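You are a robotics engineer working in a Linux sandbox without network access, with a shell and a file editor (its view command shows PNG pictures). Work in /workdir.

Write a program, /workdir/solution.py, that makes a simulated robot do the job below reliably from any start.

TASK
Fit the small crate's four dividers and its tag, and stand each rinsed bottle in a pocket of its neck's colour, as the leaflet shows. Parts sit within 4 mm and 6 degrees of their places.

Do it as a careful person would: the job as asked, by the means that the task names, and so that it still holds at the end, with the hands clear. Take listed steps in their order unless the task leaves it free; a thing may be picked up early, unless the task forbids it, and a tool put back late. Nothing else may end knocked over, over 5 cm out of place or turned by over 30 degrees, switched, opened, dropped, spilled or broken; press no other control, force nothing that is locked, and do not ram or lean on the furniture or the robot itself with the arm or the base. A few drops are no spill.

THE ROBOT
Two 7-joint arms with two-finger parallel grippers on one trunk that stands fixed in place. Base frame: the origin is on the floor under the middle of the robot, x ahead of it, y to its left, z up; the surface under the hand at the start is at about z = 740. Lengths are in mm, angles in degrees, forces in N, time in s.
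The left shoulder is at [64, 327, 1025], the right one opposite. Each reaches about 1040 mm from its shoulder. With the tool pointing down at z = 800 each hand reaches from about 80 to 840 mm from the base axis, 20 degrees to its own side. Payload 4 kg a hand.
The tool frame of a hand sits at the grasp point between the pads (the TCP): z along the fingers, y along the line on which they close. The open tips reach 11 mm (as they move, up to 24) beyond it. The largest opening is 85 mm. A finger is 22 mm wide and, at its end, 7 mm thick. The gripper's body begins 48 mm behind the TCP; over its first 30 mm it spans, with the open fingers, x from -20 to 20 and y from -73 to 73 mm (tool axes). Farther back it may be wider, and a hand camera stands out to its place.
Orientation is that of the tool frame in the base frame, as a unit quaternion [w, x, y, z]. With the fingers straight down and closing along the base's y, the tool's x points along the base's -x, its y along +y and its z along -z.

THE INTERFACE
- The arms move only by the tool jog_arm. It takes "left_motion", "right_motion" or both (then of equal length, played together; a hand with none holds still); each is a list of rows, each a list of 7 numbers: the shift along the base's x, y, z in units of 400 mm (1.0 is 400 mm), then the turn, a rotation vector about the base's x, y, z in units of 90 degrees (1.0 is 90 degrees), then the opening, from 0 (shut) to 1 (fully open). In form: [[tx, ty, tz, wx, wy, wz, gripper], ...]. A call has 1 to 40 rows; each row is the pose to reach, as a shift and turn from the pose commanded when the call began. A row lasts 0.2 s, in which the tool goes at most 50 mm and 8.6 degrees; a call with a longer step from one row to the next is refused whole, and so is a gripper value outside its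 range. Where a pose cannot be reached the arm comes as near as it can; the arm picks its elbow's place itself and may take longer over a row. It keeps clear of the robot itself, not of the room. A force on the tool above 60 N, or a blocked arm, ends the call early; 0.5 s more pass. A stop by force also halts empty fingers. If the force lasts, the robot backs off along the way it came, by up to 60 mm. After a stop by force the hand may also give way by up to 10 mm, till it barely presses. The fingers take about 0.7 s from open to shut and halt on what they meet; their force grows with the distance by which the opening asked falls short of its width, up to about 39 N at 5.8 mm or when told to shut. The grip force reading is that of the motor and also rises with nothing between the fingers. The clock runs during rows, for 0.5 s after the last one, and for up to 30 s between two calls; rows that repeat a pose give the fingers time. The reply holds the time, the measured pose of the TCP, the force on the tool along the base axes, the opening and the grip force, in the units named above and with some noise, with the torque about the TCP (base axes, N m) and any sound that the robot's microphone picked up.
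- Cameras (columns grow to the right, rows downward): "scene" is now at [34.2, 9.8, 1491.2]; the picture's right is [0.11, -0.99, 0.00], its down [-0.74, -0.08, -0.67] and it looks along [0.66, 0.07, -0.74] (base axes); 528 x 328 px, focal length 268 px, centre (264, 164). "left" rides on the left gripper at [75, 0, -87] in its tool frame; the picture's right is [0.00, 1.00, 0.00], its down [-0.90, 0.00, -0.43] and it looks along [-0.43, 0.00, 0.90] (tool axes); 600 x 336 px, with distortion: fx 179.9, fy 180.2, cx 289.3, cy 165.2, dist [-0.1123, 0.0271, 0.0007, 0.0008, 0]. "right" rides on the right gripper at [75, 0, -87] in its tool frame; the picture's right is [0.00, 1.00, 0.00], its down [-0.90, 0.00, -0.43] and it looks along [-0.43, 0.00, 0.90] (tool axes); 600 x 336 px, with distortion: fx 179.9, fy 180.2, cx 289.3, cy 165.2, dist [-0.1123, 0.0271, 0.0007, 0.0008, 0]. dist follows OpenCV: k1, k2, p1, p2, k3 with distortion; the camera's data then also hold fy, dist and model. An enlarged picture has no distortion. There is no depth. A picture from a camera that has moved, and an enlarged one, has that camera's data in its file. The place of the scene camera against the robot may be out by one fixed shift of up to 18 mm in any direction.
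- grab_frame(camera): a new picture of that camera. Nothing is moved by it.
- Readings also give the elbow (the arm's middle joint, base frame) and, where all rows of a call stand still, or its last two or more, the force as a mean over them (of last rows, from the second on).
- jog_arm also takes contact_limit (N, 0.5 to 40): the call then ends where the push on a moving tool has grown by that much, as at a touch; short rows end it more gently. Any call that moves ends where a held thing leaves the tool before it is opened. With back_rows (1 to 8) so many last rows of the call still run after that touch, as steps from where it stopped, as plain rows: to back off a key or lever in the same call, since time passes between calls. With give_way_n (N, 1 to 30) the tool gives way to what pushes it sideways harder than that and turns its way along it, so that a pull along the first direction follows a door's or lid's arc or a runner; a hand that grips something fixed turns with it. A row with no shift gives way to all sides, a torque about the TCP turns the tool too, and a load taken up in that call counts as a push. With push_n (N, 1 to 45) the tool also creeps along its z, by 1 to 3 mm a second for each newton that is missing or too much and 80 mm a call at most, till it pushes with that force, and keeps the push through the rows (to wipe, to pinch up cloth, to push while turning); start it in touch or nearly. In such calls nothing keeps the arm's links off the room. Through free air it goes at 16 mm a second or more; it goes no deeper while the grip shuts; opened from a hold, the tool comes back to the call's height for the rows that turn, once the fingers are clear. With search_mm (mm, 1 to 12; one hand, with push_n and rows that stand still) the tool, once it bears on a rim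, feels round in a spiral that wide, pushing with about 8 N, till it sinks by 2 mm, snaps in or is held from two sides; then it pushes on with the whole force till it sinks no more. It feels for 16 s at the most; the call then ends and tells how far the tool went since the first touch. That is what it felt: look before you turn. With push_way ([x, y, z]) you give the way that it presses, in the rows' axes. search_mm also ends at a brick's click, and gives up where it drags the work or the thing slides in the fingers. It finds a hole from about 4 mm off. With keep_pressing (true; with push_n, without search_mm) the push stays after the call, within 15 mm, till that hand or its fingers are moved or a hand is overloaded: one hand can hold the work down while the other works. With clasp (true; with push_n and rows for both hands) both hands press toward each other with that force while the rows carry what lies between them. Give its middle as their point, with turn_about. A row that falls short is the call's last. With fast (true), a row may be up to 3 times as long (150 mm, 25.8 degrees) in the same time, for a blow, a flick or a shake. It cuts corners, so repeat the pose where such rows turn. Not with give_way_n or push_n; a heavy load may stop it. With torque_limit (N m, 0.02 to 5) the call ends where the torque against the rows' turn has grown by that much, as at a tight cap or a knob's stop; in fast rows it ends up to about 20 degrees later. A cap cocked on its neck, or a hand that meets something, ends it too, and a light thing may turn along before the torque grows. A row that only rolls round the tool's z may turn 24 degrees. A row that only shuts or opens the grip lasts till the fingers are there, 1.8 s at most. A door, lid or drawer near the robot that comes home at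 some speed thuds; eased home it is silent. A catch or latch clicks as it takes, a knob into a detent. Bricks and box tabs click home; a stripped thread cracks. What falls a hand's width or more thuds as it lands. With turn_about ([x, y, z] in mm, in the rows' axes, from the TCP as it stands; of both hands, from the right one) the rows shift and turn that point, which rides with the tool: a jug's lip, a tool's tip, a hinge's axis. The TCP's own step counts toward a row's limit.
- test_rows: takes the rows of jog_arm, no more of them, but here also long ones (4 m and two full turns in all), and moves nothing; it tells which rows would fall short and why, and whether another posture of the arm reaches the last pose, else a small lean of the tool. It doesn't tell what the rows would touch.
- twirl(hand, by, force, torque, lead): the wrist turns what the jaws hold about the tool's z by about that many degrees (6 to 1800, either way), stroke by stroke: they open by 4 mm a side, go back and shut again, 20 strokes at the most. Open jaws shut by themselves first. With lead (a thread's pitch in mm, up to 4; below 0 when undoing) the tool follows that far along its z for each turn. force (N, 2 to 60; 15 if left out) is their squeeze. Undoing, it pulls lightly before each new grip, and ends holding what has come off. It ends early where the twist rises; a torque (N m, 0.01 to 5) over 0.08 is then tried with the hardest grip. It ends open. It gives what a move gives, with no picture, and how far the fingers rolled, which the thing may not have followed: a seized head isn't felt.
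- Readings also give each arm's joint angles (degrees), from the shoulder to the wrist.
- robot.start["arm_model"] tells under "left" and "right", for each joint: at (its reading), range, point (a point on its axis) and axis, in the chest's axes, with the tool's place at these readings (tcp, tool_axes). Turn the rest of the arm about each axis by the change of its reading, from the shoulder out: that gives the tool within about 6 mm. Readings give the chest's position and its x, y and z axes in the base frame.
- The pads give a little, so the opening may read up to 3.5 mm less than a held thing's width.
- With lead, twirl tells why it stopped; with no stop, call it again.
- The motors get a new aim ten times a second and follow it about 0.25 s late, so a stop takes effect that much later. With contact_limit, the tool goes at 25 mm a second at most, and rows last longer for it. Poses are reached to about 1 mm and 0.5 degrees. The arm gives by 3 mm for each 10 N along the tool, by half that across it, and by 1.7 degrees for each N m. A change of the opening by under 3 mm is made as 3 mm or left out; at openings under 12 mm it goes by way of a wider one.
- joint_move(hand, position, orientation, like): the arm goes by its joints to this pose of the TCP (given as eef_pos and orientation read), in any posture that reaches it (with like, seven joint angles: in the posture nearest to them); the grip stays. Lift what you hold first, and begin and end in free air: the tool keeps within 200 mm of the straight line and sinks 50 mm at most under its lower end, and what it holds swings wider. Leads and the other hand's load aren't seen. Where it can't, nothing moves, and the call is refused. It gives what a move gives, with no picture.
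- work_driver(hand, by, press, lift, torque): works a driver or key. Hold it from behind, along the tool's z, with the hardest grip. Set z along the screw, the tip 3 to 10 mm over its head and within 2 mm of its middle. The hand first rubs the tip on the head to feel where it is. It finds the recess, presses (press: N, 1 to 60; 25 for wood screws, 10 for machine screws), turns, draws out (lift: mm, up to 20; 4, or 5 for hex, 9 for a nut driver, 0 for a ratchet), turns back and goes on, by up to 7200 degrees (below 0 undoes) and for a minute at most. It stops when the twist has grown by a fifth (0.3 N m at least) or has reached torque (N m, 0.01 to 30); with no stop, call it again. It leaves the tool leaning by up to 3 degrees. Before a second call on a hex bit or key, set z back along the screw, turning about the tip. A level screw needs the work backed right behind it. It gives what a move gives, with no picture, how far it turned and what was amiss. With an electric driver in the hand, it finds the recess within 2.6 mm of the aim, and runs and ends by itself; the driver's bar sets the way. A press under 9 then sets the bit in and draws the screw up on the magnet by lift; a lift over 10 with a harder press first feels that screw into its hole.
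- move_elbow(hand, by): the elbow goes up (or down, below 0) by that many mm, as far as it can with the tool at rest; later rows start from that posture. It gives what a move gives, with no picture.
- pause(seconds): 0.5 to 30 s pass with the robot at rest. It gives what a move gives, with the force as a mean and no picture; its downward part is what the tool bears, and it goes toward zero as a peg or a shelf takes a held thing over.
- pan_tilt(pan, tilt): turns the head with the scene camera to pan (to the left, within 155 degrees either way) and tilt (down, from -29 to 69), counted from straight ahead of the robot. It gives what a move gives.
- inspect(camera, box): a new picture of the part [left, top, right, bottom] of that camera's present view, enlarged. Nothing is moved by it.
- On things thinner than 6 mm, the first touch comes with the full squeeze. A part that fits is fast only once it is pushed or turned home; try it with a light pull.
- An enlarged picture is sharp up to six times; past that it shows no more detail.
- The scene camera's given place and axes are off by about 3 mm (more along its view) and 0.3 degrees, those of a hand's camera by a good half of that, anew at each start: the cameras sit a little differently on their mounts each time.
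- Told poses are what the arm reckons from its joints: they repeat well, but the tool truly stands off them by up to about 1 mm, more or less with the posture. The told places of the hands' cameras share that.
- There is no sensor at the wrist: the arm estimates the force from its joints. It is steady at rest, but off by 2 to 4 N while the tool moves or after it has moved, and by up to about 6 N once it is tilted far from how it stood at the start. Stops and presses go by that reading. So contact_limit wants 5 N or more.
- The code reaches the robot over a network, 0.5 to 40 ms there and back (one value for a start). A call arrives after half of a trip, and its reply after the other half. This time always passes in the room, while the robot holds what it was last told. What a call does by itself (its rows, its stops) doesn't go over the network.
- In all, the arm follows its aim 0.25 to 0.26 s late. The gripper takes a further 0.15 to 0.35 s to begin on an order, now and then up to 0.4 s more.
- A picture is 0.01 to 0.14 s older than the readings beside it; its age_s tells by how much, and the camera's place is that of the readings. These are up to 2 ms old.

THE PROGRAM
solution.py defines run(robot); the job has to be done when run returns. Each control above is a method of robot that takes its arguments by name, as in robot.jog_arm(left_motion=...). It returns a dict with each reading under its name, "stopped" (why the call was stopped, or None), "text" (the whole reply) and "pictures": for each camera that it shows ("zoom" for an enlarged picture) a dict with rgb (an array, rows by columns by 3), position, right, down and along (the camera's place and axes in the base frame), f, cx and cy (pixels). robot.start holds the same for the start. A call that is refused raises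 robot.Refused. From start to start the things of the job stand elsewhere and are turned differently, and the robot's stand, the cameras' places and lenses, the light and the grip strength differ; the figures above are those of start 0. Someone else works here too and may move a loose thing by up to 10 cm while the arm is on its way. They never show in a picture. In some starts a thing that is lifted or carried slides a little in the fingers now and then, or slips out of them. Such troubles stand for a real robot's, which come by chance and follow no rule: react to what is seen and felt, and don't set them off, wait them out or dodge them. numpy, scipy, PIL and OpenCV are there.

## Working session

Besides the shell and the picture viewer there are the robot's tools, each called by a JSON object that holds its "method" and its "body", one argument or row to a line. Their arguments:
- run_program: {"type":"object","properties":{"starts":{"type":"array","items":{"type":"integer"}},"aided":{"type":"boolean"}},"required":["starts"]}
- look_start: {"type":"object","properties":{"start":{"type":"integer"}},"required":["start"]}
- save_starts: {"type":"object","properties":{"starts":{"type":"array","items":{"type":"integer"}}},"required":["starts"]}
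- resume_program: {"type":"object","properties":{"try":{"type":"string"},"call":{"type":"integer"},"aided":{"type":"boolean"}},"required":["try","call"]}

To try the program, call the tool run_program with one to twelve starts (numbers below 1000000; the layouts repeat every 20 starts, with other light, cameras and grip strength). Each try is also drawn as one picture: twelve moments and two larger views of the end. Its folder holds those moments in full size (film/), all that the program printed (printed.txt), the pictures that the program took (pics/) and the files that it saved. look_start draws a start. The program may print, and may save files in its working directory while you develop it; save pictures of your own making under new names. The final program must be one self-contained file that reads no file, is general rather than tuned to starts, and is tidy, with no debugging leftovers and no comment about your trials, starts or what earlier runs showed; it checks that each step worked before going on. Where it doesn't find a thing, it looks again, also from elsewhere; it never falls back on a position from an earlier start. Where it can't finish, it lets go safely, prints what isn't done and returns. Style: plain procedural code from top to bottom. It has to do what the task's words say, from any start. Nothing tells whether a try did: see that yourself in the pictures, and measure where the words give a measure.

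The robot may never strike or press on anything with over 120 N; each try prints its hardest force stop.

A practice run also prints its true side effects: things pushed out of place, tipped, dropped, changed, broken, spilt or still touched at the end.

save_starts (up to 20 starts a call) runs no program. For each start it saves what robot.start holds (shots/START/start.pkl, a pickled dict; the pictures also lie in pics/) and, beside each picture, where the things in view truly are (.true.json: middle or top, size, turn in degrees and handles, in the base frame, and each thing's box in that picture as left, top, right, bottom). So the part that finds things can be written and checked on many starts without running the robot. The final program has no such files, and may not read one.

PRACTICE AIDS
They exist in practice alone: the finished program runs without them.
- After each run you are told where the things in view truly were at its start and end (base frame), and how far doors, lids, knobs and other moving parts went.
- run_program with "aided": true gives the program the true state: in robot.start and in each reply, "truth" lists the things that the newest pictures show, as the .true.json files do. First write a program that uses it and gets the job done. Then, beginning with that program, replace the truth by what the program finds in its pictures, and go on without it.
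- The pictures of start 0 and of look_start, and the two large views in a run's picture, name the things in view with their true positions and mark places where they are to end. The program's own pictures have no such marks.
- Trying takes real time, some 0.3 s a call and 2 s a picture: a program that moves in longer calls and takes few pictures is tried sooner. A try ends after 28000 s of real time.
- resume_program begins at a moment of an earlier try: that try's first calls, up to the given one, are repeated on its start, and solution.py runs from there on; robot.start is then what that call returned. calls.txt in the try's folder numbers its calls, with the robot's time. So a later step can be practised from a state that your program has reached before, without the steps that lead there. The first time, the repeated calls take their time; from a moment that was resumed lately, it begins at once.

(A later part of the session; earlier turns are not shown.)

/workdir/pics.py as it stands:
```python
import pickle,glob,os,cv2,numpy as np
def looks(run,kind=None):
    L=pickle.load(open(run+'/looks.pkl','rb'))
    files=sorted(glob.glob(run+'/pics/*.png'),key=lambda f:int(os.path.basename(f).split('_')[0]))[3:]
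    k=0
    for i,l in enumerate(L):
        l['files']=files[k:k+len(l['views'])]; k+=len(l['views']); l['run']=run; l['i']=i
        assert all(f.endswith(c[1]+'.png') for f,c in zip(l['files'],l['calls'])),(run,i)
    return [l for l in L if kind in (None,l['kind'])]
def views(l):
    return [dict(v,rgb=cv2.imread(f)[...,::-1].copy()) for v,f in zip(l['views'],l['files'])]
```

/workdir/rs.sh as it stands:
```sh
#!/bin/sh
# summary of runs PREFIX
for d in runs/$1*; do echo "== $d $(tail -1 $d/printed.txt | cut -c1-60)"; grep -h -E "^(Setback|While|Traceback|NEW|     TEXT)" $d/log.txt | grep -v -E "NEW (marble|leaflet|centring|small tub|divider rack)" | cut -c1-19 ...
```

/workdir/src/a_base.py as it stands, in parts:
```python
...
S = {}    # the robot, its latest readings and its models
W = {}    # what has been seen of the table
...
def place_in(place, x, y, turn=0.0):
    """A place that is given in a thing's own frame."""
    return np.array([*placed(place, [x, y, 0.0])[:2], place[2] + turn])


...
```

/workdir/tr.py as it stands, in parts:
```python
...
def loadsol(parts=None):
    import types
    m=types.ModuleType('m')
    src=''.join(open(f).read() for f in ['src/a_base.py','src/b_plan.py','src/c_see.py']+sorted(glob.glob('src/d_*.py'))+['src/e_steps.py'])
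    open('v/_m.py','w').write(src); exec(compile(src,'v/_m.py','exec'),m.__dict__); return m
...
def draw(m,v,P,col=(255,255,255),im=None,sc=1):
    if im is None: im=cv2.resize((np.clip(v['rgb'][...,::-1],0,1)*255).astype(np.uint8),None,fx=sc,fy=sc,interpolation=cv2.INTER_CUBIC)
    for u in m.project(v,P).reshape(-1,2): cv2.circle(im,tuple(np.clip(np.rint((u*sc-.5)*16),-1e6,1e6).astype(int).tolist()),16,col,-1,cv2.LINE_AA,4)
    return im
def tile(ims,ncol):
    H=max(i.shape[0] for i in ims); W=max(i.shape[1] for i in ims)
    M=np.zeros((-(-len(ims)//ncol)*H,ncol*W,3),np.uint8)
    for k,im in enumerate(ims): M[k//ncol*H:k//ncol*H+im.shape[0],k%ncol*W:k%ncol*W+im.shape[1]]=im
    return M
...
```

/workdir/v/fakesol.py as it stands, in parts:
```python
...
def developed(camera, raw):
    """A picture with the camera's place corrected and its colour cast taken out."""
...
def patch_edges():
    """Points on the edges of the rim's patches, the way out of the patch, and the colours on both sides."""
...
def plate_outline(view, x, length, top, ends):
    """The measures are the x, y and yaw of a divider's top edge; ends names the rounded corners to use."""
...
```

{"method": "run_program", "body": {
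  "starts": [121,123,124,126,127,128,129,130,131,132,133,134],
  "aided": true
}}

```text
start 121: the program ran to its end; ended at 798 s after 568 calls; force stops 0; side effects: none; picture: runs/014_start121/film.png
truly, at the start (base frame, mm): small crate middle [639.0, 139.0, 800.0], turned 1.0 degrees; long divider middle [438.0, 137.0, 803.0], turned -94.0 degrees; short divider middle [409.0, 219.0, 803.0], turned -94.0 degrees; short divider middle [399.0, 59.0, 803.0], turned -94.0 degrees; short divider middle [375.0, 221.0, 803.0], turned -94.0 degrees; crate tag middle [365.0, 61.0, 785.0], turned -94.0 degrees; green-necked bottle middle [530.0, -214.0, 772.0], turned 87.0 degrees; green-necked bottle middle [461.0, 354.0, 854.0], turned 79.0 degrees; orange-necked bottle middle [521.0, -366.0, 772.0], turned -93.0 degrees; orange-necked bottle middle [356.0, 345.0, 854.0], turned 171.0 degrees; pink-necked bottle middle [542.0, -139.0, 772.0], turned 87.0 degrees; pink-necked bottle middle [577.0, 305.0, 854.0], turned 96.0 degrees; purple-necked bottle middle [533.0, -291.0, 772.0], turned 87.0 degrees; purple-necked bottle middle [371.0, 453.0, 854.0], turned -125.0 degrees; small tub middle [532.0, -253.0, 775.0], turned -93.0 degrees; divider rack middle [404.0, 139.0, 753.0], turned -94.0 degrees
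truly, at the end (base frame, mm): small crate middle [618.0, 123.0, 800.0], turned 60.0 degrees; long divider middle [616.0, 119.0, 801.0], turned -120.0 degrees; short divider middle [581.0, 58.0, 801.0], turned 150.0 degrees; short divider middle [616.0, 118.0, 801.0], turned -30.0 degrees; short divider middle [650.0, 179.0, 801.0], turned -30.0 degrees; crate tag middle [689.0, 246.0, 852.0], turned 151.0 degrees; green-necked bottle middle [535.0, 45.0, 860.0], turned -31.0 degrees; green-necked bottle middle [597.0, 12.0, 860.0], turned 42.0 degrees; orange-necked bottle middle [568.0, 104.0, 860.0], turned 63.0 degrees; orange-necked bottle middle [630.0, 72.0, 860.0], turned -117.0 degrees; pink-necked bottle middle [604.0, 165.0, 860.0], turned -135.0 degrees; pink-necked bottle middle [662.0, 132.0, 860.0], turned 106.0 degrees; purple-necked bottle middle [636.0, 225.0, 860.0], turned -165.0 degrees; purple-necked bottle middle [697.0, 192.0, 860.0], turned -160.0 degrees
truly, parts that move: marble slides from 0 (shut) to 53 (open) mm: -0 at the start, -0 to -0 on the way, -0 at the end
The dividers, the bottles and the tag are in the crate.

start 123: the program ran to its end; ended at 1307 s after 1172 calls; force stops 0; side effects: none; picture: runs/014_start123/film.png
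truly, at the start (base frame, mm): small crate middle [778.0, 255.0, 800.0], turned -87.0 degrees; long divider middle [567.0, 182.0, 803.0], turned -69.0 degrees; short divider middle [507.0, 244.0, 803.0], turned -69.0 degrees; short divider middle [564.0, 95.0, 803.0], turned -69.0 degrees; short divider middle [475.0, 232.0, 803.0], turned -69.0 degrees; crate tag middle [532.0, 83.0, 785.0], turned -69.0 degrees; green-necked bottle middle [588.0, -172.0, 772.0], turned 98.0 degrees; green-necked bottle middle [641.0, 549.0, 854.0], turned 113.0 degrees; orange-necked bottle middle [611.0, -322.0, 772.0], turned -82.0 degrees; orange-necked bottle middle [612.0, 385.0, 854.0], turned 149.0 degrees; pink-necked bottle middle [585.0, -95.0, 772.0], turned 98.0 degrees; pink-necked bottle middle [737.0, 480.0, 854.0], turned 174.0 degrees; purple-necked bottle middle [607.0, -246.0, 772.0], turned 98.0 degrees; purple-necked bottle middle [520.0, 393.0, 854.0], turned 68.0 degrees; divider rack middle [535.0, 170.0, 753.0], turned -69.0 degrees; small tub middle [598.0, -209.0, 775.0], turned -82.0 degrees
truly, at the end (base frame, mm): small crate middle [715.0, 273.0, 800.0], turned -101.0 degrees; long divider middle [716.0, 277.0, 801.0], turned 79.0 degrees; short divider middle [716.0, 278.0, 801.0], turned -11.0 degrees; short divider middle [729.0, 345.0, 801.0], turned 169.0 degrees; short divider middle [704.0, 209.0, 801.0], turned -11.0 degrees; crate tag middle [688.0, 131.0, 852.0], turned -11.0 degrees; green-necked bottle middle [702.0, 384.0, 860.0], turned 4.0 degrees; green-necked bottle middle [772.0, 372.0, 860.0], turned 15.0 degrees; orange-necked bottle middle [690.0, 318.0, 860.0], turned 162.0 degrees; orange-necked bottle middle [758.0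, 304.0, 860.0], turned 166.0 degrees; pink-necked bottle middle [677.0, 251.0, 860.0], turned 154.0 degrees; pink-necked bottle middle [745.0, 238.0, 860.0], turned -156.0 degrees; purple-necked bottle middle [661.0, 181.0, 860.0], turned -144.0 degrees; purple-necked bottle middle [730.0, 170.0, 860.0], turned 99.0 degrees
truly, parts that move: marble slides from 0 (shut) to 53 (open) mm: -0 at the start, -0 to -0 on the way, -0 at the end
Setback with the right camera: the crate has been moved
Setback with the right camera: the crate has been moved
Setback with the right camera: the crate has been moved
Setback with the right camera: the crate has been moved
Setback with the right camera: the crate has been moved
Setback with the left camera: the crate has been moved
Setback with the left camera: the crate has been moved
Setback with the left camera: the crate has been moved
Setback with the left camera: the crate has been moved
Setback with the left camera: the crate has been moved
The dividers, the bottles and the tag are in the crate.

start 124: the program ran to its end; ended at 718 s after 487 calls; force stops 0; side effects: none; picture: runs/014_start124/film.png
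truly, at the start (base frame, mm): small crate middle [529.0, 128.0, 800.0], turned -90.0 degrees; long divider middle [411.0, 158.0, 803.0], turned -88.0 degrees; short divider middle [373.0, 237.0, 803.0], turned -88.0 degrees; short divider middle [380.0, 77.0, 803.0], turned -88.0 degrees; short divider middle [339.0, 236.0, 803.0], turned -88.0 degrees; crate tag middle [346.0, 76.0, 785.0], turned -88.0 degrees; green-necked bottle middle [458.0, -219.0, 772.0], turned 91.0 degrees; green-necked bottle middle [466.0, 379.0, 854.0], turned -164.0 degrees; orange-necked bottle middle [461.0, -371.0, 772.0], turned -89.0 degrees; orange-necked bottle middle [649.0, 339.0, 854.0], turned -2.0 degrees; pink-necked bottle middle [465.0, -143.0, 772.0], turned 91.0 degrees; pink-necked bottle middle [599.0, 466.0, 854.0], turned 132.0 degrees; purple-necked bottle middle [468.0, -295.0, 772.0], turned 91.0 degrees; purple-necked bottle middle [308.0, 382.0, 854.0], turned -97.0 degrees; divider rack middle [377.0, 157.0, 753.0], turned -88.0 degrees; small tub middle [463.0, -257.0, 775.0], turned -89.0 degrees
truly, at the end (base frame, mm): small crate middle [528.0, 128.0, 800.0], turned -90.0 degrees; long divider middle [528.0, 132.0, 801.0], turned -90.0 degrees; short divider middle [528.0, 133.0, 801.0], turned -180.0 degrees; short divider middle [528.0, 202.0, 801.0], turned 0.0 degrees; short divider middle [528.0, 64.0, 801.0], turned 0.0 degrees; crate tag middle [529.0, -17.0, 852.0], turned 0.0 degrees; green-necked bottle middle [493.0, 236.0, 860.0], turned -12.0 degrees; green-necked bottle middle [564.0, 236.0, 860.0], turned 177.0 degrees; orange-necked bottle middle [492.0, 168.0, 860.0], turned 92.0 degrees; orange-necked bottle middle [562.0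, 167.0, 860.0], turned -44.0 degrees; pink-necked bottle middle [493.0, 99.0, 860.0], turned 157.0 degrees; pink-necked bottle middle [562.0, 98.0, 860.0], turned -36.0 degrees; purple-necked bottle middle [494.0, 29.0, 860.0], turned 145.0 degrees; purple-necked bottle middle [563.0, 29.0, 860.0], turned -164.0 degrees
truly, parts that move: marble slides from 0 (shut) to 53 (open) mm: -0 at the start, -0 to -0 on the way, -0 at the end
The dividers, the bottles and the tag are in the crate.

start 126: the program ran to its end; ended at 759 s after 526 calls; force stops 0; side effects: none; picture: runs/014_start126/film.png
truly, at the start (base frame, mm): small crate middle [547.0, 58.0, 800.0], turned -87.0 degrees; long divider middle [420.0, 77.0, 803.0], turned -92.0 degrees; short divider middle [389.0, 158.0, 803.0], turned -92.0 degrees; short divider middle [384.0, -2.0, 803.0], turned -92.0 degrees; short divider middle [355.0, 159.0, 803.0], turned -92.0 degrees; crate tag middle [350.0, -1.0, 785.0], turned -92.0 degrees; green-necked bottle middle [500.0, -277.0, 772.0], turned 87.0 degrees; green-necked bottle middle [780.0, 279.0, 854.0], turned -21.0 degrees; orange-necked bottle middle [492.0, -429.0, 772.0], turned -93.0 degrees; orange-necked bottle middle [463.0, 424.0, 854.0], turned 42.0 degrees; pink-necked bottle middle [512.0, -201.0, 772.0], turned 87.0 degrees; pink-necked bottle middle [463.0, 316.0, 854.0], turned -39.0 degrees; purple-necked bottle middle [504.0, -353.0, 772.0], turned 87.0 degrees; purple-necked bottle middle [593.0, 297.0, 854.0], turned -77.0 degrees; divider rack middle [386.0, 78.0, 753.0], turned -92.0 degrees; small tub middle [502.0, -315.0, 775.0], turned -93.0 degrees
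truly, at the end (base frame, mm): small crate middle [547.0, 58.0, 800.0], turned -87.0 degrees; long divider middle [547.0, 62.0, 801.0], turned -87.0 degrees; short divider middle [547.0, 63.0, 801.0], turned -177.0 degrees; short divider middle [543.0, 131.0, 801.0], turned 3.0 degrees; short divider middle [550.0, -7.0, 801.0], turned -177.0 degrees; crate tag middle [554.0, -86.0, 852.0], turned -177.0 degrees; green-necked bottle middle [507.0, 164.0, 860.0], turned -20.0 degrees; green-necked bottle middle [577.0, 168.0, 860.0], turned -35.0 degrees; orange-necked bottle middle [509.0, 96.0, 860.0], turned 86.0 degrees; orange-necked bottle middle [580.0, 97.0, 860.0], turned -20.0 degrees; pink-necked bottle middle [514.0, 27.0, 860.0], turned 176.0 degrees; pink-necked bottle middle [584.0, 30.0, 860.0], turned -92.0 degrees; purple-necked bottle middle [519.0, -43.0, 860.0], turned -143.0 degrees; purple-necked bottle middle [587.0, -40.0, 860.0], turned -133.0 degrees
truly, parts that move: marble slides from 0 (shut) to 53 (open) mm: -0 at the start, -0 to -0 on the way, -0 at the end
Setback with green bottle 1: stopped in row 5 (left hand): the held thing left the tool; the commanded pose is now the measured one
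The dividers, the bottles and the tag are in the crate.

start 127: the program ran to its end; ended at 763 s after 547 calls; force stops 0; side effects: none; picture: runs/014_start127/film.png
truly, at the start (base frame, mm): small crate middle [489.0, 67.0, 800.0], turned -87.0 degrees; long divider middle [332.0, 67.0, 803.0], turned -89.0 degrees; short divider middle [296.0, 147.0, 803.0], turned -89.0 degrees; short divider middle [299.0, -13.0, 803.0], turned -89.0 degrees; short divider middle [262.0, 146.0, 803.0], turned -89.0 degrees; crate tag middle [265.0, -14.0, 785.0], turned -89.0 degrees; green-necked bottle middle [426.0, -266.0, 772.0], turned 97.0 degrees; green-necked bottle middle [390.0, 302.0, 854.0], turned -44.0 degrees; orange-necked bottle middle [444.0, -417.0, 772.0], turned -83.0 degrees; orange-necked bottle middle [273.0, 287.0, 854.0], turned -126.0 degrees; pink-necked bottle middle [424.0, -189.0, 772.0], turned 97.0 degrees; pink-necked bottle middle [573.0, 347.0, 854.0], turned -35.0 degrees; purple-necked bottle middle [443.0, -340.0, 772.0], turned 97.0 degrees; purple-necked bottle middle [273.0, 398.0, 854.0], turned -109.0 degrees; small tub middle [434.0, -303.0, 775.0], turned -83.0 degrees; divider rack middle [298.0, 67.0, 753.0], turned -89.0 degrees
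truly, at the end (base frame, mm): small crate middle [491.0, 67.0, 800.0], turned -87.0 degrees; long divider middle [491.0, 71.0, 801.0], turned -87.0 degrees; short divider middle [491.0, 70.0, 801.0], turned 3.0 degrees; short divider middle [487.0, 139.0, 801.0], turned 3.0 degrees; short divider middle [496.0, 2.0, 801.0], turned -177.0 degrees; crate tag middle [499.0, -75.0, 852.0], turned -177.0 degrees; green-necked bottle middle [451.0, 172.0, 860.0], turned -22.0 degrees; green-necked bottle middle [521.0, 176.0, 860.0], turned -83.0 degrees; orange-necked bottle middle [457.0, 102.0, 860.0], turned -173.0 degrees; orange-necked bottle middle [523.0, 108.0, 860.0], turned -159.0 degrees; pink-necked bottle middle [459.0, 34.0, 860.0], turned 173.0 degrees; pink-necked bottle middle [529.0, 37.0, 860.0], turned -119.0 degrees; purple-necked bottle middle [463.0, -33.0, 860.0], turned -144.0 degrees; purple-necked bottle middle [533.0, -30.0, 860.0], turned 141.0 degrees
truly, parts that move: marble slides from 0 (shut) to 53 (open) mm: -0 at the start, -0 to -0 on the way, -0 at the end
Setback with orange bottle 1: stopped in row 5 (left hand): the held thing left the tool; the commanded pose is now the measured one
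The dividers, the bottles and the tag are in the crate.

start 128: the program ran to its end; ended at 806 s after 568 calls; force stops 0; side effects: none; picture: runs/014_start128/film.png
truly, at the start (base frame, mm): small crate middle [604.0, 35.0, 800.0], turned -91.0 degrees; long divider middle [443.0, 55.0, 803.0], turned -102.0 degrees; short divider middle [427.0, 141.0, 803.0], turned -102.0 degrees; short divider middle [394.0, -16.0, 803.0], turned -102.0 degrees; short divider middle [393.0, 148.0, 803.0], turned -102.0 degrees; crate tag middle [360.0, -9.0, 785.0], turned -102.0 degrees; green-necked bottle middle [529.0, -292.0, 772.0], turned 92.0 degrees; green-necked bottle middle [691.0, 246.0, 854.0], turned -134.0 degrees; orange-necked bottle middle [535.0, -444.0, 772.0], turned -88.0 degrees; orange-necked bottle middle [383.0, 401.0, 854.0], turned 123.0 degrees; pink-necked bottle middle [535.0, -216.0, 772.0], turned 92.0 degrees; pink-necked bottle middle [725.0, 361.0, 854.0], turned -79.0 degrees; purple-necked bottle middle [540.0, -368.0, 772.0], turned 92.0 degrees; purple-necked bottle middle [494.0, 354.0, 854.0], turned 140.0 degrees; small tub middle [535.0, -330.0, 775.0], turned -88.0 degrees; divider rack middle [410.0, 62.0, 753.0], turned -102.0 degrees
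truly, at the end (base frame, mm): small crate middle [604.0, 35.0, 800.0], turned -91.0 degrees; long divider middle [604.0, 39.0, 801.0], turned -91.0 degrees; short divider middle [603.0, -29.0, 801.0], turned -1.0 degrees; short divider middle [606.0, 109.0, 801.0], turned 179.0 degrees; short divider middle [603.0, 39.0, 801.0], turned 179.0 degrees; crate tag middle [602.0, -108.0, 852.0], turned 179.0 degrees; green-necked bottle middle [571.0, 144.0, 860.0], turned -20.0 degrees; green-necked bottle middle [642.0, 143.0, 860.0], turned -145.0 degrees; orange-necked bottle middle [570.0, 73.0, 860.0], turned 82.0 degrees; orange-necked bottle middle [641.0, 73.0, 860.0], turned -14.0 degrees; pink-necked bottle middle [569.0, 5.0, 860.0], turned 152.0 degrees; pink-necked bottle middle [640.0, 3.0, 860.0], turned -133.0 degrees; purple-necked bottle middle [568.0, -64.0, 860.0], turned 142.0 degrees; purple-necked bottle middle [639.0, -64.0, 860.0], turned 80.0 degrees
truly, parts that move: marble slides from 0 (shut) to 53 (open) mm: -0 at the start, -0 to -0 on the way, -0 at the end
The dividers, the bottles and the tag are in the crate.

start 129: the program ran to its end; ended at 318 s after 331 calls; force stops 0; side effects: none; picture: runs/014_start129/film.png
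truly, at the start (base frame, mm): small crate middle [679.0, 171.0, 800.0], turned -90.0 degrees; long divider middle [528.0, 175.0, 803.0], turned -90.0 degrees; short divider middle [494.0, 255.0, 803.0], turned -90.0 degrees; short divider middle [494.0, 95.0, 803.0], turned -90.0 degrees; short divider middle [460.0, 255.0, 803.0], turned -90.0 degrees; crate tag middle [460.0, 95.0, 785.0], turned -90.0 degrees; green-necked bottle middle [588.0, -154.0, 772.0], turned 86.0 degrees; green-necked bottle middle [837.0, 278.0, 854.0], turned -86.0 degrees; orange-necked bottle middle [577.0, -305.0, 772.0], turned -94.0 degrees; orange-necked bottle middle [550.0, 463.0, 854.0], turned 0.0 degrees; pink-necked bottle middle [601.0, -78.0, 772.0], turned 86.0 degrees; pink-necked bottle middle [790.0, 499.0, 854.0], turned 126.0 degrees; purple-necked bottle middle [590.0, -230.0, 772.0], turned 86.0 degrees; purple-necked bottle middle [465.0, 442.0, 854.0], turned 170.0 degrees; divider rack middle [494.0, 175.0, 753.0], turned -90.0 degrees; small tub middle [589.0, -192.0, 775.0], turned -94.0 degrees
truly, at the end (base frame, mm): small crate middle [679.0, 171.0, 800.0], turned -90.0 degrees; long divider middle [680.0, 175.0, 801.0], turned -90.0 degrees; short divider middle [494.0, 255.0, 803.0], turned -90.0 degrees; short divider middle [680.0, 245.0, 801.0], turned 0.0 degrees; short divider middle [460.0, 255.0, 803.0], turned -90.0 degrees; crate tag middle [460.0, 95.0, 785.0], turned -90.0 degrees; green-necked bottle middle [588.0, -154.0, 772.0], turned 86.0 degrees; green-necked bottle middle [837.0, 278.0, 854.0], turned -86.0 degrees; orange-necked bottle middle [577.0, -305.0, 772.0], turned -94.0 degrees; orange-necked bottle middle [550.0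, 463.0, 854.0], turned 0.0 degrees; pink-necked bottle middle [601.0, -78.0, 772.0], turned 86.0 degrees; pink-necked bottle middle [790.0, 499.0, 854.0], turned 126.0 degrees; purple-necked bottle middle [590.0, -230.0, 772.0], turned 86.0 degrees; purple-necked bottle middle [465.0, 442.0, 854.0], turned 170.0 degrees
Setback with short divider 2: the divider is not where it was
Setback with short divider 2: the divider is not where it was
Setback with short divider 2: the divider is not where it was
Setback with short divider 2: the divider is not where it was
Setback with short divider 2: the divider is not where it was
Not done: short divider 2, short divider 3, green bottle 1, green bottle 2, orange bottle 1, orange bottle 2, pink bottle 1, pink bottle 2, purple bottle 1, purple bottle 2, the tag

start 130: the program ran to its end; ended at 328 s after 340 calls; force stops 0; side effects: none; picture: runs/014_start130/film.png
truly, at the start (base frame, mm): small crate middle [658.0, 140.0, 800.0], turned -174.0 degrees; long divider middle [459.0, 105.0, 803.0], turned -90.0 degrees; short divider middle [425.0, 185.0, 803.0], turned -90.0 degrees; short divider middle [425.0, 25.0, 803.0], turned -90.0 degrees; short divider middle [391.0, 185.0, 803.0], turned -90.0 degrees; crate tag middle [391.0, 25.0, 785.0], turned -90.0 degrees; green-necked bottle middle [587.0, -249.0, 772.0], turned 92.0 degrees; green-necked bottle middle [519.0, 360.0, 854.0], turned 98.0 degrees; orange-necked bottle middle [592.0, -401.0, 772.0], turned -88.0 degrees; orange-necked bottle middle [401.0, 313.0, 854.0], turned -170.0 degrees; pink-necked bottle middle [593.0, -173.0, 772.0], turned 92.0 degrees; pink-necked bottle middle [755.0, 361.0, 854.0], turned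 -55.0 degrees; purple-necked bottle middle [598.0, -325.0, 772.0], turned 92.0 degrees; purple-necked bottle middle [620.0, 375.0, 854.0], turned -97.0 degrees; divider rack middle [425.0, 105.0, 753.0], turned -90.0 degrees; small tub middle [593.0, -287.0, 775.0], turned -88.0 degrees
truly, at the end (base frame, mm): small crate middle [659.0, 140.0, 800.0], turned -174.0 degrees; long divider middle [664.0, 139.0, 801.0], turned -174.0 degrees; short divider middle [425.0, 185.0, 803.0], turned -90.0 degrees; short divider middle [732.0, 147.0, 801.0], turned -84.0 degrees; short divider middle [391.0, 185.0, 803.0], turned -90.0 degrees; crate tag middle [391.0, 25.0, 785.0], turned -90.0 degrees; green-necked bottle middle [587.0, -249.0, 772.0], turned 92.0 degrees; green-necked bottle middle [519.0, 360.0, 854.0], turned 98.0 degrees; orange-necked bottle middle [592.0, -401.0, 772.0], turned -88.0 degrees; orange-necked bottle middle [401.0, 313.0, 854.0], turned -170.0 degrees; pink-necked bottle middle [593.0, -173.0, 772.0], turned 92.0 degrees; pink-necked bottle middle [755.0, 361.0, 854.0], turned -55.0 degrees; purple-necked bottle middle [598.0, -325.0, 772.0], turned 92.0 degrees; purple-necked bottle middle [620.0, 375.0, 854.0], turned -97.0 degrees
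Setback with short divider 1: the divider is not where it was
Setback with short divider 2: the divider is not where it was
Setback with short divider 2: the divider is not where it was
Setback with short divider 2: the divider is not where it was
Setback with short divider 2: the divider is not where it was
Setback with short divider 2: the divider is not where it was
Not done: short divider 2, short divider 3, green bottle 1, green bottle 2, orange bottle 1, orange bottle 2, pink bottle 1, pink bottle 2, purple bottle 1, purple bottle 2, the tag

start 131: the program ran to its end; ended at 321 s after 331 calls; force stops 0; side effects: none; picture: runs/014_start131/film.png
truly, at the start (base frame, mm): small crate middle [694.0, 102.0, 800.0], turned -84.0 degrees; long divider middle [553.0, 107.0, 803.0], turned -95.0 degrees; short divider middle [527.0, 190.0, 803.0], turned -95.0 degrees; short divider middle [511.0, 31.0, 803.0], turned -95.0 degrees; short divider middle [493.0, 193.0, 803.0], turned -95.0 degrees; crate tag middle [478.0, 34.0, 785.0], turned -95.0 degrees; green-necked bottle middle [633.0, -283.0, 772.0], turned 88.0 degrees; green-necked bottle middle [563.0, 355.0, 854.0], turned -8.0 degrees; orange-necked bottle middle [627.0, -435.0, 772.0], turned -92.0 degrees; orange-necked bottle middle [472.0, 362.0, 854.0], turned 109.0 degrees; pink-necked bottle middle [644.0, -208.0, 772.0], turned 88.0 degrees; pink-necked bottle middle [711.0, 321.0, 854.0], turned -30.0 degrees; purple-necked bottle middle [638.0, -360.0, 772.0], turned 88.0 degrees; purple-necked bottle middle [788.0, 434.0, 854.0], turned -25.0 degrees; divider rack middle [519.0, 111.0, 753.0], turned -95.0 degrees; small tub middle [636.0, -321.0, 775.0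], turned -92.0 degrees
truly, at the end (base frame, mm): small crate middle [694.0, 102.0, 800.0], turned -84.0 degrees; long divider middle [694.0, 106.0, 801.0], turned -84.0 degrees; short divider middle [527.0, 190.0, 803.0], turned -95.0 degrees; short divider middle [686.0, 176.0, 801.0], turned 6.0 degrees; short divider middle [493.0, 193.0, 803.0], turned -95.0 degrees; crate tag middle [478.0, 34.0, 785.0], turned -95.0 degrees; green-necked bottle middle [633.0, -283.0, 772.0], turned 88.0 degrees; green-necked bottle middle [563.0, 355.0, 854.0], turned -8.0 degrees; orange-necked bottle middle [627.0, -435.0, 772.0], turned -92.0 degrees; orange-necked bottle middle [472.0, 362.0, 854.0], turned 109.0 degrees; pink-necked bottle middle [644.0, -208.0, 772.0], turned 88.0 degrees; pink-necked bottle middle [711.0, 321.0, 854.0], turned -30.0 degrees; purple-necked bottle middle [638.0, -360.0, 772.0], turned 88.0 degrees; purple-necked bottle middle [788.0, 434.0, 854.0], turned -25.0 degrees
Setback with short divider 2: the divider is not where it was
Setback with short divider 2: the divider is not where it was
Setback with short divider 2: the divider is not where it was
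Setback with short divider 2: the divider is not where it was
Setback with short divider 2: the divider is not where it was
Not done: short divider 2, short divider 3, green bottle 1, green bottle 2, orange bottle 1, orange bottle 2, pink bottle 1, pink bottle 2, purple bottle 1, purple bottle 2, the tag

start 132: the program ran to its end; ended at 761 s after 507 calls; force stops 0; side effects: none; picture: runs/014_start132/film.png
truly, at the start (base frame, mm): small crate middle [702.0, 43.0, 800.0], turned -88.0 degrees; long divider middle [535.0, 70.0, 803.0], turned -96.0 degrees; short divider middle [509.0, 153.0, 803.0], turned -96.0 degrees; short divider middle [493.0, -6.0, 803.0], turned -96.0 degrees; short divider middle [475.0, 156.0, 803.0], turned -96.0 degrees; crate tag middle [459.0, -3.0, 785.0], turned -96.0 degrees; green-necked bottle middle [635.0, -290.0, 772.0], turned 91.0 degrees; green-necked bottle middle [612.0, 324.0, 854.0], turned -148.0 degrees; orange-necked bottle middle [639.0, -442.0, 772.0], turned -89.0 degrees; orange-necked bottle middle [491.0, 290.0, 854.0], turned -24.0 degrees; pink-necked bottle middle [641.0, -214.0, 772.0], turned 91.0 degrees; pink-necked bottle middle [776.0, 250.0, 854.0], turned 119.0 degrees; purple-necked bottle middle [645.0, -366.0, 772.0], turned 91.0 degrees; purple-necked bottle middle [505.0, 381.0, 854.0], turned 156.0 degrees; divider rack middle [501.0, 73.0, 753.0], turned -96.0 degrees; small tub middle [640.0, -328.0, 775.0], turned -89.0 degrees
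truly, at the end (base frame, mm): small crate middle [704.0, 43.0, 800.0], turned -87.0 degrees; long divider middle [704.0, 47.0, 801.0], turned -88.0 degrees; short divider middle [704.0, 48.0, 801.0], turned -177.0 degrees; short divider middle [701.0, 116.0, 801.0], turned 3.0 degrees; short divider middle [708.0, -22.0, 801.0], turned -177.0 degrees; crate tag middle [711.0, -100.0, 853.0], turned 3.0 degrees; green-necked bottle middle [664.0, 150.0, 860.0], turned -16.0 degrees; green-necked bottle middle [735.0, 152.0, 860.0], turned -161.0 degrees; orange-necked bottle middle [669.0, 79.0, 860.0], turned 91.0 degrees; orange-necked bottle middle [739.0, 84.0, 860.0], turned -65.0 degrees; pink-necked bottle middle [671.0, 10.0, 860.0], turned -178.0 degrees; pink-necked bottle middle [742.0, 14.0, 860.0], turned 75.0 degrees; purple-necked bottle middle [674.0, -59.0, 860.0], turned 111.0 degrees; purple-necked bottle middle [744.0, -54.0, 860.0], turned 45.0 degrees
truly, parts that move: marble slides from 0 (shut) to 53 (open) mm: -0 at the start, -0 to -0 on the way, -0 at the end
The dividers, the bottles and the tag are in the crate.

start 133: the program ran to its end; ended at 849 s after 603 calls; force stops 0; side effects: none; picture: runs/014_start133/film.png
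truly, at the start (base frame, mm): small crate middle [669.0, 219.0, 800.0], turned 3.0 degrees; long divider middle [466.0, 209.0, 803.0], turned -91.0 degrees; short divider middle [434.0, 289.0, 803.0], turned -91.0 degrees; short divider middle [430.0, 129.0, 803.0], turned -91.0 degrees; short divider middle [400.0, 290.0, 803.0], turned -91.0 degrees; crate tag middle [396.0, 130.0, 785.0], turned -91.0 degrees; green-necked bottle middle [585.0, -169.0, 772.0], turned 83.0 degrees; green-necked bottle middle [543.0, 394.0, 854.0], turned -116.0 degrees; orange-necked bottle middle [565.0, -320.0, 772.0], turned -97.0 degrees; orange-necked bottle middle [431.0, 416.0, 854.0], turned 96.0 degrees; pink-necked bottle middle [602.0, -95.0, 772.0], turned 83.0 degrees; pink-necked bottle middle [762.0, 446.0, 854.0], turned 26.0 degrees; purple-necked bottle middle [583.0, -245.0, 772.0], turned 83.0 degrees; purple-necked bottle middle [467.0, 497.0, 854.0], turned -81.0 degrees; divider rack middle [432.0, 209.0, 753.0], turned -91.0 degrees; small tub middle [584.0, -207.0, 775.0], turned -97.0 degrees
truly, at the end (base frame, mm): small crate middle [676.0, 163.0, 800.0], turned 78.0 degrees; long divider middle [674.0, 159.0, 801.0], turned -102.0 degrees; short divider middle [689.0, 226.0, 801.0], turned -12.0 degrees; short divider middle [661.0, 91.0, 801.0], turned 168.0 degrees; short divider middle [674.0, 159.0, 801.0], turned -12.0 degrees; crate tag middle [705.0, 301.0, 853.0], turned 168.0 degrees; green-necked bottle middle [620.0, 63.0, 860.0], turned -25.0 degrees; green-necked bottle middle [689.0, 49.0, 860.0], turned -147.0 degrees; orange-necked bottle middle [635.0, 133.0, 860.0], turned 169.0 degrees; orange-necked bottle middle [702.0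, 116.0, 860.0], turned -9.0 degrees; pink-necked bottle middle [648.0, 200.0, 860.0], turned 147.0 degrees; pink-necked bottle middle [717.0, 183.0, 860.0], turned -70.0 degrees; purple-necked bottle middle [662.0, 265.0, 860.0], turned 124.0 degrees; purple-necked bottle middle [732.0, 254.0, 860.0], turned -108.0 degrees
truly, parts that move: marble slides from 0 (shut) to 53 (open) mm: -0 at the start, -0 to -0 on the way, -0 at the end
Setback with purple bottle 1: the crate is not where it was
The dividers, the bottles and the tag are in the crate.

start 134: the program ran to its end; ended at 777 s after 542 calls; force stops 0; side effects: none; picture: runs/014_start134/film.png
truly, at the start (base frame, mm): small crate middle [671.0, 57.0, 800.0], turned -88.0 degrees; long divider middle [460.0, 69.0, 803.0], turned -89.0 degrees; short divider middle [424.0, 148.0, 803.0], turned -89.0 degrees; short divider middle [428.0, -12.0, 803.0], turned -89.0 degrees; short divider middle [390.0, 147.0, 803.0], turned -89.0 degrees; crate tag middle [394.0, -13.0, 785.0], turned -89.0 degrees; green-necked bottle middle [603.0, -284.0, 772.0], turned 88.0 degrees; green-necked bottle middle [532.0, 378.0, 854.0], turned -11.0 degrees; orange-necked bottle middle [598.0, -436.0, 772.0], turned -92.0 degrees; orange-necked bottle middle [435.0, 367.0, 854.0], turned 74.0 degrees; pink-necked bottle middle [613.0, -208.0, 772.0], turned 88.0 degrees; pink-necked bottle middle [658.0, 317.0, 854.0], turned -4.0 degrees; purple-necked bottle middle [608.0, -360.0, 772.0], turned 88.0 degrees; purple-necked bottle middle [559.0, 289.0, 854.0], turned -73.0 degrees; divider rack middle [426.0, 68.0, 753.0], turned -89.0 degrees; small tub middle [606.0, -322.0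, 775.0], turned -92.0 degrees
truly, at the end (base frame, mm): small crate middle [672.0, 57.0, 800.0], turned -88.0 degrees; long divider middle [671.0, 60.0, 801.0], turned -88.0 degrees; short divider middle [673.0, -9.0, 801.0], turned 2.0 degrees; short divider middle [669.0, 129.0, 801.0], turned 2.0 degrees; short divider middle [671.0, 60.0, 801.0], turned -178.0 degrees; crate tag middle [677.0, -88.0, 852.0], turned -178.0 degrees; green-necked bottle middle [634.0, 161.0, 860.0], turned -16.0 degrees; green-necked bottle middle [704.0, 166.0, 860.0], turned -55.0 degrees; orange-necked bottle middle [636.0, 93.0, 860.0], turned 90.0 degrees; orange-necked bottle middle [708.0, 96.0, 860.0], turned -1.0 degrees; pink-necked bottle middle [639.0, 25.0, 860.0], turned 157.0 degrees; pink-necked bottle middle [710.0, 27.0, 860.0], turned -52.0 degrees; purple-necked bottle middle [641.0, -45.0, 860.0], turned 147.0 degrees; purple-necked bottle middle [710.0, -42.0, 860.0], turned -149.0 degrees
truly, parts that move: marble slides from 0 (shut) to 53 (open) mm: -0 at the start, -0 to -0 on the way, -0 at the end
The dividers, the bottles and the tag are in the crate.
```

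```bash
cd /workdir; ./rs.sh 014; python3 st.py 014
```

```text
== runs/014_start121 The dividers, the bottles and the tag are in the crate.
NEW small crate [647.0, 161.0, 800.0] 60.0 0  call 77
NEW small crate [618.0, 123.0, 800.0] 60.0 0  call 125
== runs/014_start123 The dividers, the bottles and the tag are in the crate.
Setback with the right camera: the crate has been moved
Setback with the right camera: the crate has been moved
Setback with the right camera: the crate has been moved
Setback with the right camera: the crate has been moved
Setback with the right camera: the crate has been moved
Setback with the left camera: the crate has been moved
Setback with the left camera: the crate has been moved
Setback with the left camera: the crate has been moved
== runs/014_start124 The dividers, the bottles and the tag are in the crate.
== runs/014_start126 The dividers, the bottles and the tag are in the crate.
Setback with green bottle 1: stopped in row 5 (left hand): the held thing left the tool; the commanded pose is now the measured one
== runs/014_start127 The dividers, the bottles and the tag are in the crate.
Setback with orange bottle 1: stopped in row 5 (left hand): the held thing left the tool; the commanded pose is now the measured one
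== runs/014_start128 The dividers, the bottles and the tag are in the crate.
== runs/014_start129 Not done: short divider 2, short divider 3, green bottle 1, 
Setback with short divider 2: the divider is not where it was
Setback with short divider 2: the divider is not where it was
Setback with short divider 2: the divider is not where it was
Setback with short divider 2: the divider is not where it was
Setback with short divider 2: the divider is not where it was
== runs/014_start130 Not done: short divider 2, short divider 3, green bottle 1, 
Setback with short divider 1: the divider is not where it was
Setback with short divider 2: the divider is not where it was
Setback with short divider 2: the divider is not where it was
Setback with short divider 2: the divider is not where it was
Setback with short divider 2: the divider is not where it was
Setback with short divider 2: the divider is not where it was
== runs/014_start131 Not done: short divider 2, short divider 3, green bottle 1, 
Setback with short divider 2: the divider is not where it was
Setback with short divider 2: the divider is not where it was
Setback with short divider 2: the divider is not where it was
Setback with short divider 2: the divider is not where it was
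Setback with short divider 2: the divider is not where it was
== runs/014_start132 The dividers, the bottles and the tag are in the crate.
== runs/014_start133 The dividers, the bottles and the tag are in the crate.
NEW small crate [676.0, 163.0, 800.0] 78.0 0  call 77
Setback with purple bottle 1: the crate is not where it was
== runs/014_start134 The dividers, the bottles and the tag are in the crate.
bottle held     36 mean [0.37 0.45 1.49 0.97] sd [0.8  0.81 0.71 0.04] min [-1.9  -1.5   0.3   0.88] max [1.7 2.8 3.4 1. ] lowest in 127
bottle lying    36 mean [ 0.3   0.41 -1.05  0.77] sd [1.96 0.66 0.75 0.07] min [-3.3  -1.5  -2.3   0.62] max [6.   1.6  1.1  0.91] lowest in 123
bottle placed  101 mean [ 0.05 -0.12  0.11  0.81] sd [0.67 0.82 0.09 0.1 ] min [-1.7  -2.6  -0.2   0.54] max [1.4 1.4 0.3 1. ] lowest in 128
bottle stand    38 mean [0.04 0.15 0.05 0.86] sd [0.7  0.76 0.07 0.1 ] min [-1.5  -1.4  -0.1   0.69] max [1.4 2.1 0.2 1. ] lowest in 126Traceback (most recent call last):
  File "/workdir/st.py", line 21, in <module>
    a=np.array(R[k]); print(f'{k:14s}{len(a):4d} mean',a.mean(0),'sd',a.std(0),'min',a.min(0),'max',a.max(0),'lowest in',who[k][a[:,-1].argmin()])
ValueError: setting an array element with a sequence. The requested array has an inhomogeneous shape after 1 dimensions. The detected shape was (32,) + inhomogeneous part.
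```

```bash
cd /workdir && export OMP_NUM_THREADS=1
cat > lg.py <<'E'
"""offline access to dev logs (log.pkl)"""
from tr import loadsol, draw, tile
import glob,os,pickle,cv2,numpy as np
np.set_printoptions(precision=2,suppress=True,linewidth=200)
def runs(*pre): return sorted(d for p in pre for d in glob.glob(f'runs/{p}*') if os.path.exists(d+'/log.pkl'))
def logs(run,*kinds):
    P=pickle.load(open(run+'/log.pkl','rb'))
    files=sorted(glob.glob(run+'/pics/*.png'),key=lambda f:int(os.path.basename(f).split('_')[0]))
    files=[f for f in files if not os.path.basename(f).startswith('000_')]
    for s,f in zip(P['shots'],files): s['file']=f; assert f.endswith(s['name']+'.png'),(f,s['name'])
    for i,l in enumerate(P['log']): l.update(shots=P['shots'][l['first']:l['last']],gains=P['gains'],run=run,i=i)
    return [l for l in P['log'] if not kinds or l['kind'] in kinds]
def setup(m,l):
    """state as before the look; returns its pictures, developed"""
    m.W.clear(); m.W.update(pickle.loads(pickle.dumps(l['world']))); m.S.update(gains=dict(l['gains']),errors={k:v.copy() for k,v in l['errors'].items()},patch_edges=m.patch_edges(),
        load={h:({'what':w} if w else None) for h,w in l['load'].items()})
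    return [m.developed(s['camera'],dict(s,rgb=cv2.imread(s['file'])[...,::-1].copy())) for s in l['shots']]
def named(l,n): return [t for t in l['truth'] if t['name']==n]
def nearest(l,n,p): return min(named(l,n),key=lambda t:np.linalg.norm(np.array(t['centre'])[:2]-p[:2]))
def tplace(t): return np.array([*t['centre'][:2],t['yaw']],float)
def tcrate(m,l): return m.place_in(tplace(named(l,'small crate')[0]),-4.5,0)
def bgr(v,sc=1): return cv2.resize((np.clip(v['rgb'][...,::-1],0,1)*255).astype(np.uint8),None,fx=sc,fy=sc,interpolation=cv2.INTER_CUBIC)
E
sed -i "s/a=np.array(R\[k\]);/n=max(map(len,R[k])); who[k]=[w for w,r in zip(who[k],R[k]) if len(r)==n]; a=np.array([r for r in R[k] if len(r)==n]);/" st.py; python3 st.py 014 | tail -12; grep -h PLATE runs/014_start1{29,30,31}/log.txt | uniq | head -30
cat > t1.py <<'E'
from lg import *
m=loadsol(); ims=[]
for r,k in (('runs/014_start129',2),('runs/014_start130',1),('runs/014_start131',2)):
    l=logs(r,'see_plate')[k]; V=setup(m,l); pl=l['args'][1]; t=tplace(nearest(l,'short divider',pl['place']))
    for v in V[1:]: ims.append(draw(m,v,m.plate_outline(v,t,136.,858.,(1,-1))[1][[0,1,38,39,40,44]],(0,0,255)))
cv2.imwrite('v/a.png',tile(ims,2))
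E
python3 t1.py
```

```text
bottle placed  101 mean [ 0.05 -0.12  0.11  0.81] sd [0.67 0.82 0.09 0.1 ] min [-1.7  -2.6  -0.2   0.54] max [1.4 1.4 0.3 1. ] lowest in 128
bottle stand    38 mean [0.04 0.15 0.05 0.86] sd [0.7  0.76 0.07 0.1 ] min [-1.5  -1.4  -0.1   0.69] max [1.4 2.1 0.2 1. ] lowest in 126
calib           22 mean [-0.02  0.55 -0.03  0.87] sd [0.68 0.68 0.29 0.04] min [-1.7  -0.6  -0.9   0.79] max [1.3  1.8  0.5  0.95] lowest in 126
crate bot       68 mean [0.2  0.45 0.11 0.58] sd [0.9  0.77 0.24 0.14] min [-1.7 -1.5 -0.5  0.2] max [2.1  2.1  0.6  0.83] lowest in 128
crate div       42 mean [0.05 0.29 0.06 0.75] sd [0.82 0.79 0.15 0.1 ] min [-1.4  -1.6  -0.2   0.56] max [2.8  2.1  0.4  0.95] lowest in 121
crate empty    150 mean [0.18 0.35 0.06 0.64] sd [0.96 0.7  0.23 0.15] min [-2.6  -1.3  -0.9   0.21] max [2.4  1.8  0.5  0.95] lowest in 133
crate scene     15 mean [0.29 0.27 0.01 0.6 ] sd [0.93 0.65 0.27 0.05] min [-1.7  -0.9  -0.5   0.51] max [2.   1.2  0.5  0.69] lowest in 123
divider         42 mean [ 0.06 -0.01 -0.09  0.8 ] sd [0.29 0.34 0.23 0.09] min [-0.7  -0.7  -1.1   0.64] max [1.4 0.8 0.5 1. ] lowest in 131
held divider    42 mean [-3.71  0.03 46.71] sd [6.7  0.49 1.86] min [-20.5  -1.3  42.3] max [ 8.8  0.9 53. ] lowest in 130
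held tag         9 mean [ 0.42 -0.21 35.83] sd [3.11 0.49 2.26] min [-3.1 -1.  34. ] max [ 4.9  0.4 40.8] lowest in 121
plate           58 mean [39.79 -1.73 -0.3   0.43] sd [67.8   4.98  0.77  0.15] min [-13.3  -30.7   -3.     0.14] max [162.7    1.3    0.4    0.58] lowest in 130
tag              9 mean [ 0.08 -0.18 -0.07  0.91] sd [0.67 0.65 0.47 0.11] min [-0.7 -1.8 -0.9  0.7] max [1.6 0.6 0.8 1. ] lowest in 121
PLATE [-0.6  0.7 -0. ] 0.44 [0.1 0.2 0.1]
PLATE [-0.5  0.5 -0. ] 0.54 [0.1 0.2 0.1]
PLATE [153. -10.  -1.] 0.21 [0.1 4.  0.2]
PLATE [162.7  -8.7  -0.5] 0.23 [0.1 4.  0.2]
PLATE [161.7  -8.7   0. ] 0.23 [0.1 4.  0.2]
PLATE [148.7  -8.7  -1.5] 0.21 [0.1 4.  0.2]
PLATE [160.7  -8.7  -0.5] 0.24 [0.1 4.  0.2]
PLATE [ 0.7  0.2 -0.2] 0.44 [0.1 0.2 0.1]
PLATE [-13.3 -30.7  -2.5] 0.15 [0.2 4.  0.2]
PLATE [ 0.1  0.1 -0.2] 0.54 [0.1 0.2 0.1]
PLATE [151.7   1.3  -1. ] 0.15 [0.2 4.  0.2]
PLATE [152.7   1.3  -3. ] 0.14 [0.2 4.  0.2]
PLATE [151.7   1.3  -1.5] 0.14 [0.2 4.  0.2]
PLATE [148.7   1.3  -1. ] 0.14 [0.2 4.  0.2]
PLATE [152.7   1.3  -1. ] 0.17 [0.1 4.  0.2]
PLATE [ 0.6 -0.5 -0.6] 0.50 [0.1 0.2 0.1]
PLATE [ 0.8 -0.1 -0.6] 0.54 [0.1 0.2 0.1]
PLATE [154.6  -7.1  -1.5] 0.25 [0.4 4.  0.2]
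PLATE [155.6  -7.   -1.5] 0.25 [0.4 4.  0.2]
PLATE [154.6  -7.1  -1.5] 0.26 [0.4 4.  0.2]
PLATE [152.6  -7.2  -1.5] 0.26 [0.4 4.  0.2]
PLATE [155.6  -7.   -1.5] 0.26 [0.4 4.  0.2]
```

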